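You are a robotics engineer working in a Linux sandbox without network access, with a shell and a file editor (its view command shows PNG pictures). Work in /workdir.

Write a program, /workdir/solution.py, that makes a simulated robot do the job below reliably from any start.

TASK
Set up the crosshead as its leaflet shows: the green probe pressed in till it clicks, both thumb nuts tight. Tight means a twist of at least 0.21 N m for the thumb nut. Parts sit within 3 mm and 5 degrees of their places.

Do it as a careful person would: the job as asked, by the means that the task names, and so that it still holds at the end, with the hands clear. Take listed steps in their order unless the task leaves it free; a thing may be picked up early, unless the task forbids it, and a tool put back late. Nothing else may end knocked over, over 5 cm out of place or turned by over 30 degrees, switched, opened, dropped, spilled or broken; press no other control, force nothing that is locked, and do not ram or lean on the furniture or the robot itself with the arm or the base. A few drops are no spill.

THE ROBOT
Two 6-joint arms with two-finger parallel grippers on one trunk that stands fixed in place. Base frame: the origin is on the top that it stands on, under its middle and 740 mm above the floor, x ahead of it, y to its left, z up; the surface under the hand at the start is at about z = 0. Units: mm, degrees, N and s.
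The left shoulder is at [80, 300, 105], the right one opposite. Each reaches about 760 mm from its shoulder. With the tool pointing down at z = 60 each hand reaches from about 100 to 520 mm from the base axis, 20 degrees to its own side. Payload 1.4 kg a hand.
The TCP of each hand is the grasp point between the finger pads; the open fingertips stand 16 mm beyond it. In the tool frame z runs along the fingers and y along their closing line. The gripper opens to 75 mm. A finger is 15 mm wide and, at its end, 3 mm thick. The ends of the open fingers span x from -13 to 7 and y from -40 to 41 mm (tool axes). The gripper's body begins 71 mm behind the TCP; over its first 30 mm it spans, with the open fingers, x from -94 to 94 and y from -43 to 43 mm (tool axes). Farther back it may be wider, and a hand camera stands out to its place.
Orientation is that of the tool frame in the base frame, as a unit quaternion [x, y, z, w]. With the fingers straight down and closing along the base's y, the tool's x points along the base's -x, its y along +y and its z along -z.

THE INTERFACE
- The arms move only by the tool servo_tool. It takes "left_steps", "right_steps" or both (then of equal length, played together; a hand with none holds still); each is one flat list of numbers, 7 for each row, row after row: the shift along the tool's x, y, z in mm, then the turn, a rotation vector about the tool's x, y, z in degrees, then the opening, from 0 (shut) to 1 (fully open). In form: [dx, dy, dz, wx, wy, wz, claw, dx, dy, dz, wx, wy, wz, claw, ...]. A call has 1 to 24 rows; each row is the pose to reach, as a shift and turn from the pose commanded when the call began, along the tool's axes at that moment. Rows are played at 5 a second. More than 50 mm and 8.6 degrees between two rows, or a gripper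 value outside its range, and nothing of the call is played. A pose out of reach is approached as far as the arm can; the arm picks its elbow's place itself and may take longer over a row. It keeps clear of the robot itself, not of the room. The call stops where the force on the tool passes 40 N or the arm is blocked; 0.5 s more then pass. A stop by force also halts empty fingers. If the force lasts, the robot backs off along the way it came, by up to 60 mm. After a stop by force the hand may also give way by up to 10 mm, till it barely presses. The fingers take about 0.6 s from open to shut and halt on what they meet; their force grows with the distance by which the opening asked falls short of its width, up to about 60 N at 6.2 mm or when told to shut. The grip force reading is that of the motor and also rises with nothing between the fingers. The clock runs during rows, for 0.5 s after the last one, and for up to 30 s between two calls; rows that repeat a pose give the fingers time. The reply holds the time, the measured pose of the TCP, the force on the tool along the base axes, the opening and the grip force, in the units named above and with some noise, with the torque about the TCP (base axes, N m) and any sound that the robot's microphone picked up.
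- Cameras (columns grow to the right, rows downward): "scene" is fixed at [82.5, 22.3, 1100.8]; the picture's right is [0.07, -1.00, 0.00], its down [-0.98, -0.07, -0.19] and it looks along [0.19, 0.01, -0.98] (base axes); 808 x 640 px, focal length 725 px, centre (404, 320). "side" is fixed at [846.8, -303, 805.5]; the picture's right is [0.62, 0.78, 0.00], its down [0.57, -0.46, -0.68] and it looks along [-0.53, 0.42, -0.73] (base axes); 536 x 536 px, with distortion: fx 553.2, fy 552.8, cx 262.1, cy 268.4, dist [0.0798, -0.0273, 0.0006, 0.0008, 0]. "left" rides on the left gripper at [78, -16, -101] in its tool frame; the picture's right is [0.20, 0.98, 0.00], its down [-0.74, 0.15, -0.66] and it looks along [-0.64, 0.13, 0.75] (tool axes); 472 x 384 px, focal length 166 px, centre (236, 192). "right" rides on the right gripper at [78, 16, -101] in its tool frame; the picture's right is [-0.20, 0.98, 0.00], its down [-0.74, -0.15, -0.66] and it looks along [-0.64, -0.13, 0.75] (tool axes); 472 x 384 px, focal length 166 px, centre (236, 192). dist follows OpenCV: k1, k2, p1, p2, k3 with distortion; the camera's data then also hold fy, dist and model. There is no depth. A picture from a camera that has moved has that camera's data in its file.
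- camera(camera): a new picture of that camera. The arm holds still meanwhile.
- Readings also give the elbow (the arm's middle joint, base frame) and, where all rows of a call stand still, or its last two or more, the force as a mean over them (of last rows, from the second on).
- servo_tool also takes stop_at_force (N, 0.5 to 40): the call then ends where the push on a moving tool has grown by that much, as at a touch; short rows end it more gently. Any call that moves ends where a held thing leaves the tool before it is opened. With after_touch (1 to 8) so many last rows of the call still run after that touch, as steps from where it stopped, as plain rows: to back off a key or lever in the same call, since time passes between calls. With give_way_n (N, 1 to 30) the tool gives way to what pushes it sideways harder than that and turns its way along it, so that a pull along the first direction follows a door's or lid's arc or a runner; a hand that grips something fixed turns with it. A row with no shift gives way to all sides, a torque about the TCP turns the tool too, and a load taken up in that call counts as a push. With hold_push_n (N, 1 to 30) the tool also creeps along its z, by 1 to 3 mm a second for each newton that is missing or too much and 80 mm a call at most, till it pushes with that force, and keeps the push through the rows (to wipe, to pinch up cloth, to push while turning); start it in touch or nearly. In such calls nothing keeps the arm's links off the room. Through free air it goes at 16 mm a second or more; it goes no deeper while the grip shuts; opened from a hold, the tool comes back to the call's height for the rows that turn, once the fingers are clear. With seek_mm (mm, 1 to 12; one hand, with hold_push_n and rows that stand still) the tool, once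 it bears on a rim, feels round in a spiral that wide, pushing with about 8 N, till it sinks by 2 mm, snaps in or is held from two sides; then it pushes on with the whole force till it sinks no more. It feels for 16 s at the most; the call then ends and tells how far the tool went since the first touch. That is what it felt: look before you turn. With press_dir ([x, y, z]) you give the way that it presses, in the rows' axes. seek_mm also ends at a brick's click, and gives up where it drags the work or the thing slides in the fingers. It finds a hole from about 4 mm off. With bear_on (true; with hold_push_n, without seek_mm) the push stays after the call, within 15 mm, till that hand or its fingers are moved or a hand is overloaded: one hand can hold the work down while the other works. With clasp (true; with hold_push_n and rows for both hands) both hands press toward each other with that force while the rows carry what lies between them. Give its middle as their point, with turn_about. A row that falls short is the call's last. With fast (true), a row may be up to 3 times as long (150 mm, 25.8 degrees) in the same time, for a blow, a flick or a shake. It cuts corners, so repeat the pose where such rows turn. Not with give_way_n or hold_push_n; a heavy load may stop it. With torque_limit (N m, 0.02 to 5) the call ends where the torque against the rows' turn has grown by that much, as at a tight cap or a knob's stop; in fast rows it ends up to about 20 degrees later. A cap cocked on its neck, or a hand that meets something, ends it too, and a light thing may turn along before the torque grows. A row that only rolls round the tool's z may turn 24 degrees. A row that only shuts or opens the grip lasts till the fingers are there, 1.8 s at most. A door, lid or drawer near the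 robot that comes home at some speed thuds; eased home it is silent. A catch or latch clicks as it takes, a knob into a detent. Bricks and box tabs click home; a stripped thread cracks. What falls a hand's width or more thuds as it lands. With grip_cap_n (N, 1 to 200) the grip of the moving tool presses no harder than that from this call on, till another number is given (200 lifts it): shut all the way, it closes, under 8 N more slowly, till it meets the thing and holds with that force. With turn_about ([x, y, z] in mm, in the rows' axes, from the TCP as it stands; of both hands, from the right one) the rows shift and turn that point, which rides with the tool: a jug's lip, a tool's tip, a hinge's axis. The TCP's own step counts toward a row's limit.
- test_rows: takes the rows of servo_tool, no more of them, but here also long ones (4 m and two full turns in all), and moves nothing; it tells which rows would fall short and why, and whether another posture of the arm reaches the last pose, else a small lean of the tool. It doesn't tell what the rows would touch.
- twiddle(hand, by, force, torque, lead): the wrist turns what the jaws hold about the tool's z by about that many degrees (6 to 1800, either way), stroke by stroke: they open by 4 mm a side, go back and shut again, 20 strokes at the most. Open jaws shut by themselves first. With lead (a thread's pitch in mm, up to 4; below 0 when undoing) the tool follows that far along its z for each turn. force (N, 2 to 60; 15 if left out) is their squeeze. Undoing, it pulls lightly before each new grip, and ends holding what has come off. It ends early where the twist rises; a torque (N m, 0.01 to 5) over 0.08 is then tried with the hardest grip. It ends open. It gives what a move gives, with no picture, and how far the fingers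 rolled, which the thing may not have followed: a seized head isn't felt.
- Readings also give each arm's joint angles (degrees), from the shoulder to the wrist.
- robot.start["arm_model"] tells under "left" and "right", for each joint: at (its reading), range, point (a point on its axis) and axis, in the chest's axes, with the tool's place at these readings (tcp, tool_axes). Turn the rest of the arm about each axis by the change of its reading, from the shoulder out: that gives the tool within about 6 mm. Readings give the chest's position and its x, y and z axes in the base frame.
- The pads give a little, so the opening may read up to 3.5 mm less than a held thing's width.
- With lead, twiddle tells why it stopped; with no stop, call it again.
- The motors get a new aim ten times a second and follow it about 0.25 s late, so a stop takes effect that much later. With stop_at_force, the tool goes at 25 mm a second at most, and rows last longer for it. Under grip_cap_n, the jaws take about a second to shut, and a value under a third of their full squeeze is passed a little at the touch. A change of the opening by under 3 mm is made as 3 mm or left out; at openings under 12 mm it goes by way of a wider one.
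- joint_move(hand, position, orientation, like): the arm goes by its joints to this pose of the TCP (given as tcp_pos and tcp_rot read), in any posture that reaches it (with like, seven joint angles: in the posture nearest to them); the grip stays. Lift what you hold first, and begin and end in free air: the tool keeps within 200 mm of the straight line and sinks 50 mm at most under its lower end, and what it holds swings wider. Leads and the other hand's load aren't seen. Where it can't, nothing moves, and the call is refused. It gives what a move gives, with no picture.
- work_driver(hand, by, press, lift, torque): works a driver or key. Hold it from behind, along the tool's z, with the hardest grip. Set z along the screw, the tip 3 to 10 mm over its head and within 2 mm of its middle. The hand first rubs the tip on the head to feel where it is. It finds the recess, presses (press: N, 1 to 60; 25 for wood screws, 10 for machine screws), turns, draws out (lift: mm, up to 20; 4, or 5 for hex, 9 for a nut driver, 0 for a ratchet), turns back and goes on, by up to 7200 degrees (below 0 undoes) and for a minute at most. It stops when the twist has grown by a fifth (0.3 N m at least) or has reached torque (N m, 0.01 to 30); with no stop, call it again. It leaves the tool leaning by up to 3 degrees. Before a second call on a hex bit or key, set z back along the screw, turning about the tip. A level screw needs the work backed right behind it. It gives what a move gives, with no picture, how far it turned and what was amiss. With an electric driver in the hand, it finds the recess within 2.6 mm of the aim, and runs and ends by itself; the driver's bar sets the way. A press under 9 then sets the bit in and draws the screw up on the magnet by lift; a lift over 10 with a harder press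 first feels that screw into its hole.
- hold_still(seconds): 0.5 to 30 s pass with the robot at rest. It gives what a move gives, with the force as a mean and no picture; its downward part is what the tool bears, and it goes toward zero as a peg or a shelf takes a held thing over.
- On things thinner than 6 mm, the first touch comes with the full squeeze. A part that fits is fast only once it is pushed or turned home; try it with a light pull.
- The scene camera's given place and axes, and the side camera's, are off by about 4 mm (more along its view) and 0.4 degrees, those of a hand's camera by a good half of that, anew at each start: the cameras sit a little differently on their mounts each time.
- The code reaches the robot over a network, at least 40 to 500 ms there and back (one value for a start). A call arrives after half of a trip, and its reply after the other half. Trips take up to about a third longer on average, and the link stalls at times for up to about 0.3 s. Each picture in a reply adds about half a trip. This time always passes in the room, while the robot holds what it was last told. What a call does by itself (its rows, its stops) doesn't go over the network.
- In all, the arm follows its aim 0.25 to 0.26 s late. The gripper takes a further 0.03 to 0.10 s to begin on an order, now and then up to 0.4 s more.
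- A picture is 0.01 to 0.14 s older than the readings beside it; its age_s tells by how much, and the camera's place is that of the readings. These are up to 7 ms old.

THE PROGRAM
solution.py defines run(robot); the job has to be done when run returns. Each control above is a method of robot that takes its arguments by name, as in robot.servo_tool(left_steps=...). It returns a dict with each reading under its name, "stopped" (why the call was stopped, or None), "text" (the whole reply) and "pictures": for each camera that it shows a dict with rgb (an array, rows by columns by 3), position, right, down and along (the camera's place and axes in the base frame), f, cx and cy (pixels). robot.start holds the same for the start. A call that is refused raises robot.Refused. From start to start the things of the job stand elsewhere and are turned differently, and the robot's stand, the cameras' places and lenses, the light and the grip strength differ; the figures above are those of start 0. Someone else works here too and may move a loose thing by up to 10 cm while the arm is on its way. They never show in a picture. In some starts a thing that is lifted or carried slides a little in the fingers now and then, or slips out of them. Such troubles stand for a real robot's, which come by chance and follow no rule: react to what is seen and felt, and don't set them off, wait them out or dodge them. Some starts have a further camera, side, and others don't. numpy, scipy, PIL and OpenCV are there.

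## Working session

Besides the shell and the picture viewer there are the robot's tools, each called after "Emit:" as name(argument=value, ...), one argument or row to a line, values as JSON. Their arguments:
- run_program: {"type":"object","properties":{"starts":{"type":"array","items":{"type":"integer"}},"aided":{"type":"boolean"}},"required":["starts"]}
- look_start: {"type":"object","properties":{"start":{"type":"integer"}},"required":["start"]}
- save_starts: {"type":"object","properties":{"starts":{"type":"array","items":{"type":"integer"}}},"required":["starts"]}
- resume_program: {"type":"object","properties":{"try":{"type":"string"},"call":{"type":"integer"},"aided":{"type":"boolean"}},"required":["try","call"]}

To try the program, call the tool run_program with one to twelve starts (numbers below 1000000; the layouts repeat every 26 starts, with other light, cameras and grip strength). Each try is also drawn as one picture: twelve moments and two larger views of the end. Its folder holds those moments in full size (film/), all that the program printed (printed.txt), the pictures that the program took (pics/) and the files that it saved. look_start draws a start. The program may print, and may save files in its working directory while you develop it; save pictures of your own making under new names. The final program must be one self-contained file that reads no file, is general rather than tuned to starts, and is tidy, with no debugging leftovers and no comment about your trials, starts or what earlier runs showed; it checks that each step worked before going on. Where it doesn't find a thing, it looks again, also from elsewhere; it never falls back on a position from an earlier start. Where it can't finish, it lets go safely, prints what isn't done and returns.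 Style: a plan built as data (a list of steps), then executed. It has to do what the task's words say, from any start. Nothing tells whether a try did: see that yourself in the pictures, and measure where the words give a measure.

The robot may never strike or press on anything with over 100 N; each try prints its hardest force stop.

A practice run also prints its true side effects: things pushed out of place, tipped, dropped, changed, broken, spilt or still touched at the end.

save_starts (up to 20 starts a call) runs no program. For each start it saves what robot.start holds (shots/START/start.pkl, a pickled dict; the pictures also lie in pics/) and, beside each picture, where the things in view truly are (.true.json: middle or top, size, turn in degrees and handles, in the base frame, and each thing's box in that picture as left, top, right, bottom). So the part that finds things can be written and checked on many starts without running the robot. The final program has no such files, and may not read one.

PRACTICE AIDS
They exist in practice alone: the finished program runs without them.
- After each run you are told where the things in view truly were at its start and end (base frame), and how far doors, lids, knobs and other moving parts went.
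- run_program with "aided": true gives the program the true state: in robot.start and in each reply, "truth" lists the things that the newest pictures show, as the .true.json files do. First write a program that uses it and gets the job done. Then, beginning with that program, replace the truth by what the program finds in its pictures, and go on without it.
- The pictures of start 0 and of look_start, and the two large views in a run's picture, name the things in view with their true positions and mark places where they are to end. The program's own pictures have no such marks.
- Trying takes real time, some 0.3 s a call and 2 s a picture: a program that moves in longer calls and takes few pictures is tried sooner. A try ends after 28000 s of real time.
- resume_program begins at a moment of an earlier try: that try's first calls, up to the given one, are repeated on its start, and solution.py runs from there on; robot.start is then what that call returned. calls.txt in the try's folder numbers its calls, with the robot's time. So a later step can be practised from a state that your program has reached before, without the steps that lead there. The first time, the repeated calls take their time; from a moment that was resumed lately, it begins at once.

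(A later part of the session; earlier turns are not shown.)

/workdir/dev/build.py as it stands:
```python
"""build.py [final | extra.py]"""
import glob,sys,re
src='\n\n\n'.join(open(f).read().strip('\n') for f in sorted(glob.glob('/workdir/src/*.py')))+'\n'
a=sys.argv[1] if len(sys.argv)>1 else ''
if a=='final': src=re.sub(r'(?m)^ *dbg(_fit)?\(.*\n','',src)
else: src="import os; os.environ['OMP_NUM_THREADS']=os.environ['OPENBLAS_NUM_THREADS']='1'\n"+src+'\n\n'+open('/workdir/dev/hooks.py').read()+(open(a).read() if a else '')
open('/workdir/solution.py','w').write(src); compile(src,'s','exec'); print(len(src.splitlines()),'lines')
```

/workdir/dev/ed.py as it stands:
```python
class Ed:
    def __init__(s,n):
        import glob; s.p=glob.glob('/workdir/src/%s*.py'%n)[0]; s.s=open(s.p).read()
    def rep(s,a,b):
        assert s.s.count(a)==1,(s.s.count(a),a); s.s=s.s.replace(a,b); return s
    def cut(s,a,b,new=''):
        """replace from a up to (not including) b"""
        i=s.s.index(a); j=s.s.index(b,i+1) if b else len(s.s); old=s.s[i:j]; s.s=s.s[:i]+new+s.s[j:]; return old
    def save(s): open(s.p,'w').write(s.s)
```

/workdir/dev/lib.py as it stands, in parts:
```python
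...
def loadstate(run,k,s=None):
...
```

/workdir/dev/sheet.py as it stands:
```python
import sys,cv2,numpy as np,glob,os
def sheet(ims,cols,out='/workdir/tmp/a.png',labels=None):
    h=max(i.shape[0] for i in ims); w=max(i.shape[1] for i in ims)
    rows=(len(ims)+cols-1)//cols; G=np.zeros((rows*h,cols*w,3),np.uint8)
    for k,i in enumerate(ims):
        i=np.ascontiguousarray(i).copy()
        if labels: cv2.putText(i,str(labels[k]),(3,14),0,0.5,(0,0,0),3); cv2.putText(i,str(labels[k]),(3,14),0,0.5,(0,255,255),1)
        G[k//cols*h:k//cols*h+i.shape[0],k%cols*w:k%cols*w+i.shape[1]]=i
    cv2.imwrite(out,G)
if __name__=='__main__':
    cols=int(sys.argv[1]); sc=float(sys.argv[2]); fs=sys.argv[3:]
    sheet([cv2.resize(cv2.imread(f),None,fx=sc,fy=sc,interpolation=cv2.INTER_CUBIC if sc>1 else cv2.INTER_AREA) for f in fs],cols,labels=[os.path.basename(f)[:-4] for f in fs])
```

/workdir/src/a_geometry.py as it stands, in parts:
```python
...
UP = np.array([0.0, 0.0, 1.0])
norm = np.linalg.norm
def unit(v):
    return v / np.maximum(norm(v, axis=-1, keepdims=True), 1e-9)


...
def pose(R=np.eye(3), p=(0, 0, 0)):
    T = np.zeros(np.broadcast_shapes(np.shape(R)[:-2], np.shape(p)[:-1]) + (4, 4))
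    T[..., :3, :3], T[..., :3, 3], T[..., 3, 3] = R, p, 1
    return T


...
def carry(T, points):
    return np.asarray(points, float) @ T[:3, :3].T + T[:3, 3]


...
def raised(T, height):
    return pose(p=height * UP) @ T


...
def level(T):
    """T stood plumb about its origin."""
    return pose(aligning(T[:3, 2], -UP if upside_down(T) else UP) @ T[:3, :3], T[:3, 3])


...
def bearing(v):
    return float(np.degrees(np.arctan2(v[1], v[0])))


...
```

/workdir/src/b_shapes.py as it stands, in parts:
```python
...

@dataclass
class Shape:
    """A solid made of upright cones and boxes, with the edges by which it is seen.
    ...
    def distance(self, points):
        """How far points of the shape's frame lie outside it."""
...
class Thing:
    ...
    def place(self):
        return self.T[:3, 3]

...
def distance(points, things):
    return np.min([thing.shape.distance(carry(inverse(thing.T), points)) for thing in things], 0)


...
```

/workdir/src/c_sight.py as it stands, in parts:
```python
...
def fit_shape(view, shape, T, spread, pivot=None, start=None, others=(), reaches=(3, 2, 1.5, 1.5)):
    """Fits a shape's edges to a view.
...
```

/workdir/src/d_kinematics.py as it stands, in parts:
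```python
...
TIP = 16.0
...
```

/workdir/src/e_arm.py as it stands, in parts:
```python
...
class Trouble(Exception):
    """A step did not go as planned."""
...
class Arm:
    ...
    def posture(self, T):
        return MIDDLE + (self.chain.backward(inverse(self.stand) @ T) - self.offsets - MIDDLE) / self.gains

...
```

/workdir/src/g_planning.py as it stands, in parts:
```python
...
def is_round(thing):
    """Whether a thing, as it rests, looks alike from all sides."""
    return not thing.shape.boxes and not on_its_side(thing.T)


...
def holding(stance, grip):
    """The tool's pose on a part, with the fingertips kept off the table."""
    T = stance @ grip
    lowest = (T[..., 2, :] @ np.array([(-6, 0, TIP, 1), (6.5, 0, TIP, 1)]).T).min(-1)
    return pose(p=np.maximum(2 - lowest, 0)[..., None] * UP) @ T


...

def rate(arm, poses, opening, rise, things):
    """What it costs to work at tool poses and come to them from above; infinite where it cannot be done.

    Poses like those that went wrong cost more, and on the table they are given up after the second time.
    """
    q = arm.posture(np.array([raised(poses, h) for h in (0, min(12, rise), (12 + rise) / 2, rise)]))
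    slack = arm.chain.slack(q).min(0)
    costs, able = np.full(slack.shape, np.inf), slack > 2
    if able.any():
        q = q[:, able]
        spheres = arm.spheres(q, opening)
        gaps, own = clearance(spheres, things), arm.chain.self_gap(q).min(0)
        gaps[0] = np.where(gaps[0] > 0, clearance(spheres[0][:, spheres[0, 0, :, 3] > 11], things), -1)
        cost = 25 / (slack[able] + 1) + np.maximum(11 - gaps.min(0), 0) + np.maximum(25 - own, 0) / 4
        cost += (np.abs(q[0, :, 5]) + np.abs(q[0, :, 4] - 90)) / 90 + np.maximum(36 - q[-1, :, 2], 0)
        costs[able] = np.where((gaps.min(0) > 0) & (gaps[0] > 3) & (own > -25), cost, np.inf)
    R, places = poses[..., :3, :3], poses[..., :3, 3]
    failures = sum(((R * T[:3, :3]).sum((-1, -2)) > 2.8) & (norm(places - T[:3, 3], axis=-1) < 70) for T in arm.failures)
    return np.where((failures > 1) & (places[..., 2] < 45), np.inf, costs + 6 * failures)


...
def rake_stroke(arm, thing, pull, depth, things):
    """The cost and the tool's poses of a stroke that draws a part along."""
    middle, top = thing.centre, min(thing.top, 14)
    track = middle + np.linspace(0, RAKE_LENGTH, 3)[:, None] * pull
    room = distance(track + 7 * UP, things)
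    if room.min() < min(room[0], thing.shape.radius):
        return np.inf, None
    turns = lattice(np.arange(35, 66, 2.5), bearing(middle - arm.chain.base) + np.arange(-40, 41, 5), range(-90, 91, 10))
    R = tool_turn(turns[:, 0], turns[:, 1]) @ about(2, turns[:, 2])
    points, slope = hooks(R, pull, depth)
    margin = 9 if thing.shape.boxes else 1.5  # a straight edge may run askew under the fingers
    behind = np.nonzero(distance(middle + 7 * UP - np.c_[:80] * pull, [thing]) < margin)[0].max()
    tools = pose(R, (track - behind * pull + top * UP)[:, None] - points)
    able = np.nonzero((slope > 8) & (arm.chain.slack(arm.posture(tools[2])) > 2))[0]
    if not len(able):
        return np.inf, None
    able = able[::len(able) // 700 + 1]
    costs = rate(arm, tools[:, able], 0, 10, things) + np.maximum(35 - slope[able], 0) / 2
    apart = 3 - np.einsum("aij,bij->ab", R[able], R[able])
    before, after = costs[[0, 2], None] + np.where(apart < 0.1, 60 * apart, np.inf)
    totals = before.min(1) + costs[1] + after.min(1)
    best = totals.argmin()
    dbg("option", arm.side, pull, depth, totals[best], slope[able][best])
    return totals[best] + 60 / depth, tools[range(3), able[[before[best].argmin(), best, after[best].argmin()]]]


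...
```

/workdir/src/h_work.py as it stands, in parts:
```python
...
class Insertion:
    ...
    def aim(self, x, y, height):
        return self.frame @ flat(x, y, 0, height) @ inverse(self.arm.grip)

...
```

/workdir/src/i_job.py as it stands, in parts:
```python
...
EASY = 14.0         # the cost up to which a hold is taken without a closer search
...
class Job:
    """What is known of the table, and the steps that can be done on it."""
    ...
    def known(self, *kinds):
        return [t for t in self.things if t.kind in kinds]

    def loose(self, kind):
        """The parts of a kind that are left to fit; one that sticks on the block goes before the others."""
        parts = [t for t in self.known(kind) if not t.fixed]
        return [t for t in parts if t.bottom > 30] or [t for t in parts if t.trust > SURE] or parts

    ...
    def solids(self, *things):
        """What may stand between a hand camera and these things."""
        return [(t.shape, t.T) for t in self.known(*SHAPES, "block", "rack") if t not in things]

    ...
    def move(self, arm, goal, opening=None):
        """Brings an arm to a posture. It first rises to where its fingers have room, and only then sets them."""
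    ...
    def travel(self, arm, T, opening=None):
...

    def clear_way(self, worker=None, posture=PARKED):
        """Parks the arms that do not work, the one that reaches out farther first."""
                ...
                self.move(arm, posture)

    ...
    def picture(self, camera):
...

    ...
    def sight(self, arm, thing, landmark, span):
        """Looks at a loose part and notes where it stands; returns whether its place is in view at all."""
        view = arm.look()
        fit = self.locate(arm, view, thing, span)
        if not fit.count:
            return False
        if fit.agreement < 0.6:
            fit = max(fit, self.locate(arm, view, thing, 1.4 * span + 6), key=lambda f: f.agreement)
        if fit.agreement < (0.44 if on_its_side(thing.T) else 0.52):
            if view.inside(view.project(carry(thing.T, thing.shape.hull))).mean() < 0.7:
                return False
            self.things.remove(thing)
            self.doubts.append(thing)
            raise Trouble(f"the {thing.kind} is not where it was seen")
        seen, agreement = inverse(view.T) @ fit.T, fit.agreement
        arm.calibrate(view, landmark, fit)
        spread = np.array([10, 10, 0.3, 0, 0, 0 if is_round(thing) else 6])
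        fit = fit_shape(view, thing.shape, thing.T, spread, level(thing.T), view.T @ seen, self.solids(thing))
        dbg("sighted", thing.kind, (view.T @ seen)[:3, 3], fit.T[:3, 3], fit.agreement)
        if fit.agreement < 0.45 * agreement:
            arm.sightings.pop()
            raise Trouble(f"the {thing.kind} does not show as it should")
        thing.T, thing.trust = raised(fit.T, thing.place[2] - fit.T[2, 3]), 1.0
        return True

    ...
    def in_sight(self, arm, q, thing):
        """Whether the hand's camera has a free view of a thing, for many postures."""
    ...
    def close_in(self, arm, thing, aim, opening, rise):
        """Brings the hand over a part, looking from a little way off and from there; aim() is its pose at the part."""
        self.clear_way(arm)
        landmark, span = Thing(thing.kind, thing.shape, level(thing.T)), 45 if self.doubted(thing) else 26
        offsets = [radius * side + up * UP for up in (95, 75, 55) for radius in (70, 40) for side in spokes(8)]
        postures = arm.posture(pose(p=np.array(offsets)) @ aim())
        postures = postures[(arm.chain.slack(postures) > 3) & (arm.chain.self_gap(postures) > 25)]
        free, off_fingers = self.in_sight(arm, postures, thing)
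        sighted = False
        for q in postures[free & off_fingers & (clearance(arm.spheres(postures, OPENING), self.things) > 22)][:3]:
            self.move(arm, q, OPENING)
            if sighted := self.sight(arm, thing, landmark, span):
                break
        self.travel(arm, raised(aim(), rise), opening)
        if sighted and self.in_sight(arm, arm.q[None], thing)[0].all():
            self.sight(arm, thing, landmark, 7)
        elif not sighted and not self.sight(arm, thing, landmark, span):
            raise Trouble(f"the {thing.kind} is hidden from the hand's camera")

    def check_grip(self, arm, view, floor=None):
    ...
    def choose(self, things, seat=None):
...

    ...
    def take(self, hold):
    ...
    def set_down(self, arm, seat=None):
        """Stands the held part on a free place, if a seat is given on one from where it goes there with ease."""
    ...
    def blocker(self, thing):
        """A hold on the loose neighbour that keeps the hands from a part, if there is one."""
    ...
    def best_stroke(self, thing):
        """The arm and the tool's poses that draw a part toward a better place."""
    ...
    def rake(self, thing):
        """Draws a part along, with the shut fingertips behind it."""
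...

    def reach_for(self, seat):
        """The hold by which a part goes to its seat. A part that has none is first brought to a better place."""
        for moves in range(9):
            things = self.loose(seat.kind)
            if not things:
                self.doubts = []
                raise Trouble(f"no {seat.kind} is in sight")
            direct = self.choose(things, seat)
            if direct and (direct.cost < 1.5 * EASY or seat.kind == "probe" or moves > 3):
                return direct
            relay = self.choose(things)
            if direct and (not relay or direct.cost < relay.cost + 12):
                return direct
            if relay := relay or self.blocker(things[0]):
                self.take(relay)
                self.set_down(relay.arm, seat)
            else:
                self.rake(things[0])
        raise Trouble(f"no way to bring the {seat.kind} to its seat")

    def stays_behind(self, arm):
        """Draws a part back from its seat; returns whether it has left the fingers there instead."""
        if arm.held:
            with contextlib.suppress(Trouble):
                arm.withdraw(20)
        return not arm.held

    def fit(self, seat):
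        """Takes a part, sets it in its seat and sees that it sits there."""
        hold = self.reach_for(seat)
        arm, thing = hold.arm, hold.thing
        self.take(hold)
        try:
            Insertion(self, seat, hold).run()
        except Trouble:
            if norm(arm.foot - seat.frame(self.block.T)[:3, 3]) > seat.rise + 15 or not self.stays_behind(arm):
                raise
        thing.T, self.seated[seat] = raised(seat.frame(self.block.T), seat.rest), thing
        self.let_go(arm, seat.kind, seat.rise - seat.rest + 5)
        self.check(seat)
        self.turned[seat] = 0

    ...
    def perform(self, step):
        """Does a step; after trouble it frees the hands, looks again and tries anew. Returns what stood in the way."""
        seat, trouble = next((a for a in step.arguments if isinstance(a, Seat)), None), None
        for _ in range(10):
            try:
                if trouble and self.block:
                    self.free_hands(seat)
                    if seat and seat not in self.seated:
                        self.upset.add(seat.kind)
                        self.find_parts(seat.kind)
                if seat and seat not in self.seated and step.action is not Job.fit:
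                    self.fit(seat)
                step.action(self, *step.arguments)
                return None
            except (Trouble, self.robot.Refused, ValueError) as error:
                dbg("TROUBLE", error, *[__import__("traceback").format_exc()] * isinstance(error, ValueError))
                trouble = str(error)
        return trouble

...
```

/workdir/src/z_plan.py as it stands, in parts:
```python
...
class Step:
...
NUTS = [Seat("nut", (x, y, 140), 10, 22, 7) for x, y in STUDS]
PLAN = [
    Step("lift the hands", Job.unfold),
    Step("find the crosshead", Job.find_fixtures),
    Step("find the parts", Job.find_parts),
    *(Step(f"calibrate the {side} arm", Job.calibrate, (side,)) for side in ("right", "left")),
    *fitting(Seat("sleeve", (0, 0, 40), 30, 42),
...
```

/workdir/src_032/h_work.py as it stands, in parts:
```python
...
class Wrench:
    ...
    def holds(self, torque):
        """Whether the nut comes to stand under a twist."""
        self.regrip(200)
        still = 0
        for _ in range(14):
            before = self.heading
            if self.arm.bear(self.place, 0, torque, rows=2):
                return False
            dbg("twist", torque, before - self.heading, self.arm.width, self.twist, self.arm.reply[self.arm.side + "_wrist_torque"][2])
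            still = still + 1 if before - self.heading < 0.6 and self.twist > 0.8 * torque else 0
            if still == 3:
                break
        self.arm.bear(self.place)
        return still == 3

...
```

```bash
cd /workdir; python - <<'E'
import sys; sys.path.insert(0,'dev')
from ed import Ed
e=Ed('i_job')
e.rep('''        spread = np.array([10, 10, 0.3, 0, 0, 0 if is_round(thing) else 6])
        fit = fit_shape(view, thing.shape, thing.T, spread, level(thing.T), view.T @ seen, self.solids(thing))
        dbg("sighted", thing.kind, (view.T @ seen)[:3, 3], fit.T[:3, 3], fit.agreement)
        if fit.agreement < 0.45 * agreement:
            arm.sightings.pop()
            raise Trouble(f"the {thing.kind} does not show as it should")
''','''        fit, freer = (fit_shape(view, thing.shape, thing.T, np.array([10, 10, sink, 0, 0, 0 if is_round(thing) else 6]),
                                level(thing.T), view.T @ seen, self.solids(thing)) for sink in (0.3, 2))
        dbg("sighted", thing.kind, (view.T @ seen)[:3, 3], fit.T[:3, 3], fit.agreement, freer.T[:3, 3], freer.agreement)
        if fit.agreement < 0.45 * agreement:
            arm.sightings.pop()
            raise Trouble(f"the {thing.kind} does not show as it should")
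        flat_view = unit(thing.place - view.T[:3, 3])[2] > -0.45
        if flat_view and thing.shape.radius > 10 and fit.agreement < 0.87 * freer.agreement:
            fit = freer  # seen this flat, a part's width tells its distance better than the table's height does
''')
e.rep('''        self.travel(arm, raised(aim(), rise), opening)
        if sighted and self.in_sight(arm, arm.q[None], thing)[0].all():
            self.sight(arm, thing, landmark, 7)
        elif not sighted and not self.sight(arm, thing, landmark, span):
            raise Trouble(f"the {thing.kind} is hidden from the hand's camera")
''','''        self.move(arm, way_down(arm, aim(), rise)[0], opening)
        if sighted and self.in_sight(arm, arm.q[None], thing)[0].all():
            self.sight(arm, thing, landmark, 7)
        elif not sighted and not self.sight(arm, thing, landmark, span):
            raise Trouble(f"the {thing.kind} is hidden from the hand's camera")
        way_down(arm, aim(), rise)
''')
e.cut('    def reach_for(self, seat):','    def stays_behind','''    def next_hold(self, things, seat, impatient):
        """A hold that brings one of some like parts to its seat or, if that is hard, a part to a better place."""
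        direct = self.choose(things, seat)
        if direct and (direct.cost < 1.5 * EASY or seat.kind == "probe" or impatient):
            return direct
        relay = self.choose(things)
        if direct and (not relay or direct.cost < relay.cost + 12):
            return direct
        return relay or self.blocker(things[0])

    def fetch(self, seat):
        """Takes up a part for a seat, after setting it down elsewhere or drawing it nearer if need be."""
        for moves in range(12):
            things = self.loose(seat.kind)
            if not things:
                self.doubts = []
                raise Trouble(f"no {seat.kind} is in sight")
            with contextlib.suppress(Misjudged):
                if not (hold := self.next_hold(things, seat, moves > 3)):
                    self.rake(things[0])
                    continue
                self.take(hold)
                if hold.put is not None:
                    return hold
                self.set_down(hold.arm, seat)
        raise Trouble(f"no way to bring the {seat.kind} to its seat")

''')
e.rep('''        hold = self.reach_for(seat)
        arm, thing = hold.arm, hold.thing
        self.take(hold)
''','''        hold = self.fetch(seat)
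        arm, thing = hold.arm, hold.thing
''')
e.rep("for _ in range(10):\n            try:","for _ in range(14):\n            try:")
e.save()
e=Ed('e_arm')
e.rep('''@dataclass
class Sighting:''','''class Misjudged(Trouble):
    """A close look has shown a part to lie where the planned move does not reach it."""


@dataclass
class Sighting:''')
e.save()
e=Ed('g_planning')
e.rep('''def rate(arm, poses''','''def way_down(arm, T, rise):
    """The postures over a tool pose and at it."""
    postures = arm.posture(np.array([raised(T, rise), T]))
    if not (postures[:, 2] > 17).all():
        dbg("MISJUDGED", postures)
        raise Misjudged(f"the part lies too far for the {arm.side} arm")
    return postures


def rate(arm, poses''')
e.rep('''    costs = rate(arm, tools[:, able], 0, 10, things) + np.maximum(35 - slope[able], 0) / 2
''','''    costs = rate(arm, tools[:, able], 0, 10, things) + np.maximum(35 - slope[able], 0) / 2
    fine = np.isfinite(costs)
    spheres = arm.spheres(arm.posture(tools[:, able][fine]), 0)
    for leaflet in (t for t in things if t.kind == "leaflet" and fine.any()):
        costs[fine] += 2 * np.maximum(22 - leaflet.gap(spheres), 0)
''')
e.save()
E
sed -n 140,189p src/b_shapes.py
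```

```text
@dataclass(eq=False)
class Thing:
    kind: str
    shape: Shape
    T: np.ndarray
    fixed: bool = False
    trust: float = 1.0  # how sure it is that the thing is there

    @property
    def place(self):
        return self.T[:3, 3]

    @property
    def bottom(self):
        return carry(self.T, self.shape.hull)[:, 2].min()

    @property
    def top(self):
        return carry(self.T, self.shape.hull)[:, 2].max()

    @property
    def centre(self):
        """The point of the table under its middle."""
        return carry(self.T, self.shape.middle) * (1, 1, 0)


def shape_of(kind, T):
    return (OVERTURNED if upside_down(T) else SHAPES)[kind]


def resting(kind, tilt):
    """A part's pose on the table, tipped about the y axis, with its middle over the origin."""
    R, shape = about(1, tilt), SHAPES[kind]
    return pose(R, (-(R @ shape.middle)[0], 0, -(shape.hull @ R[2]).min()))


def distance(points, things):
    return np.min([thing.shape.distance(carry(inverse(thing.T), points)) for thing in things], 0)


def clearance(spheres, things):
    """For each set of spheres (x, y, z, r) the least gap to the table and the things, 40 at most."""
    centres, radii = spheres[..., :3].reshape(-1, 3), spheres[..., 3].ravel()
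    gap = np.minimum(centres[:, 2] - radii, 40)
    for thing in things:
        near = norm(centres - carry(thing.T, thing.shape.middle), axis=1) < thing.shape.reach + radii + 40
        gap[near] = np.minimum(gap[near], thing.shape.distance(carry(inverse(thing.T), centres[near])) - radii[near])
    return gap.reshape(spheres.shape[:-1]).min(-1)
```

```bash
cd /workdir; python - <<'E'
import sys; sys.path.insert(0,'dev')
from ed import Ed
e=Ed('g_planning')
e.rep('''    fine = np.isfinite(costs)
    spheres = arm.spheres(arm.posture(tools[:, able][fine]), 0)
    for leaflet in (t for t in things if t.kind == "leaflet" and fine.any()):
        costs[fine] += 2 * np.maximum(22 - leaflet.gap(spheres), 0)
''','''    fine, leaflets = np.isfinite(costs), [t for t in things if t.kind == "leaflet"]
    if leaflets and fine.any():
        spheres = arm.spheres(arm.posture(tools[:, able][fine]), 0)
        costs[fine] += np.maximum(22 - (distance(spheres[..., :3], leaflets) - spheres[..., 3]).min(-1), 0)
''')
e.save()
E
cat > dev/e16.py <<'E'
def devrun(robot):
    job=Job(robot)
    for k in range(5): job.perform(PLAN[k])
    reach=lambda t:min(norm((t.place-a.chain.base)[:2]) for a in job.arms)
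    class Done(Exception): pass
    sd=job.set_down; n=[0]
    def set_down(arm,seat=None):
        th=arm.held; sd(arm,seat)
        if th.kind=='nut': th.fixed=True; n[0]+=1; dbg('NUT DOWN',n[0])
        if n[0]==2 or _t.time()-_T0>800: raise Done
    job.set_down=set_down
    def far(job,seat):
        while True:
            dbg('NUTS',*[(t.place[:2].round().tolist(),round(reach(t))) for t in job.loose('nut')])
            near=[t for t in job.loose('nut') if reach(t)<560]
            if near and not n[0]: near[0].fixed=True; n[0]+=1; continue
            hold=job.fetch(seat); job.set_down(hold.arm,seat)
    fp=job.find_parts
    def find_parts(*a):
        if _t.time()-_T0>800: raise Done
        fp(*a); dbg('NUTS',*[(t.place[:2].round().tolist(),round(reach(t))) for t in job.loose('nut')])
    job.find_parts=find_parts
    job.fit=lambda seat:None
    try: dbg('RESULT',_perform(job,Step('far',far,(NUTS[0],))))
    except Done: dbg('RESULT nuts',n[0])
    job.clear_way(); job.picture('scene')
E
cat > dev/t98.py <<'E'
from lib import *
def dbg(*a):
    if a[0] in('stroke',): print(*a)
job=loadstate('060_start227',23)
nut=job.loose('nut')[0]; arm=job.arms[1]; arm.failures=[]; job.arms[0].failures=[]
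print(nut.place,[ (t.kind,t.place.round()) for t in job.known('leaflet','rack')])
u=unit((nut.place-arm.chain.base)*(1,1,0))
for r in range(690,726,5):
    nut.T=pose(p=arm.chain.base*(1,1,0)+r*u); t=time.time()
    h=job.choose([nut])
    print(r,h and (h.arm.side,round(h.cost,1),round(np.degrees(np.arctan2(h.grip[0,2],-h.grip[2,2])),1),carry(h.grip,TIP*UP),round(h.take[2,1],2),h.arm.posture(holding(h.take,h.grip))),round(time.time()-t,1))
    if not h:
        try:
            a,w=job.best_stroke(nut); sp=a.spheres(a.posture(w),0); print('  rake',a.side,bearing(w[2,:3,3]-w[0,:3,3]),(distance(sp[...,:3],job.known('leaflet'))-sp[...,3]).min(-1),a.posture(w)[:,2],round(time.time()-t,1))
        except Trouble as e: print(e)
E
cd dev; python t98.py
```

```text
[689.08  13.37   0.  ] [('rack', array([477.,  -5.,   0.])), ('leaflet', array([561., 283.,   0.]))]
690 ('right', np.float64(10.5), np.float64(50.0), array([4.66, 0.  , 9.71]), np.float64(0.0), array([26.93, 63.95, 41.61, 19.46, 86.65, -2.34])) 0.0
695 ('right', np.float64(14.1), np.float64(50.0), array([4.66, 0.  , 9.71]), np.float64(0.17), array([27.21, 64.67, 40.83, 18.9 , 92.06, 14.95])) 2.4
700 ('right', np.float64(18.7), np.float64(52.5), array([ 4.03,  0.  , 11.86]), np.float64(0.0), array([26.89, 64.46, 41.82, 16.24, 86.57, -2.29])) 2.2
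705 ('right', np.float64(21.1), np.float64(52.5), array([5.03, 0.  , 9.86]), np.float64(0.17), array([27.4 , 65.95, 39.95, 16.11, 92.92, 14.91])) 2.0
710 ('right', np.float64(30.6), np.float64(52.5), array([5.03, 0.  , 9.86]), np.float64(0.17), array([27.38, 68.76, 34.39, 18.86, 92.9 , 14.9 ])) 1.9
715 None 1.7
  rake right -174.44562163675036 [38.68 35.35 33.59] [37.63 51.51 43.67] 30.5
720 None 1.7
  rake right -174.9629675978699 [20.67 24.37 22.32] [46.32 40.72 53.33] 26.3
725 None 1.6
  rake right -174.27310714764167 [26.22 26.01 23.08] [44.77 43.34 55.19] 25.3
```

```bash
cd /workdir; python dev/build.py dev/e16.py
```

```text
2405 lines
```

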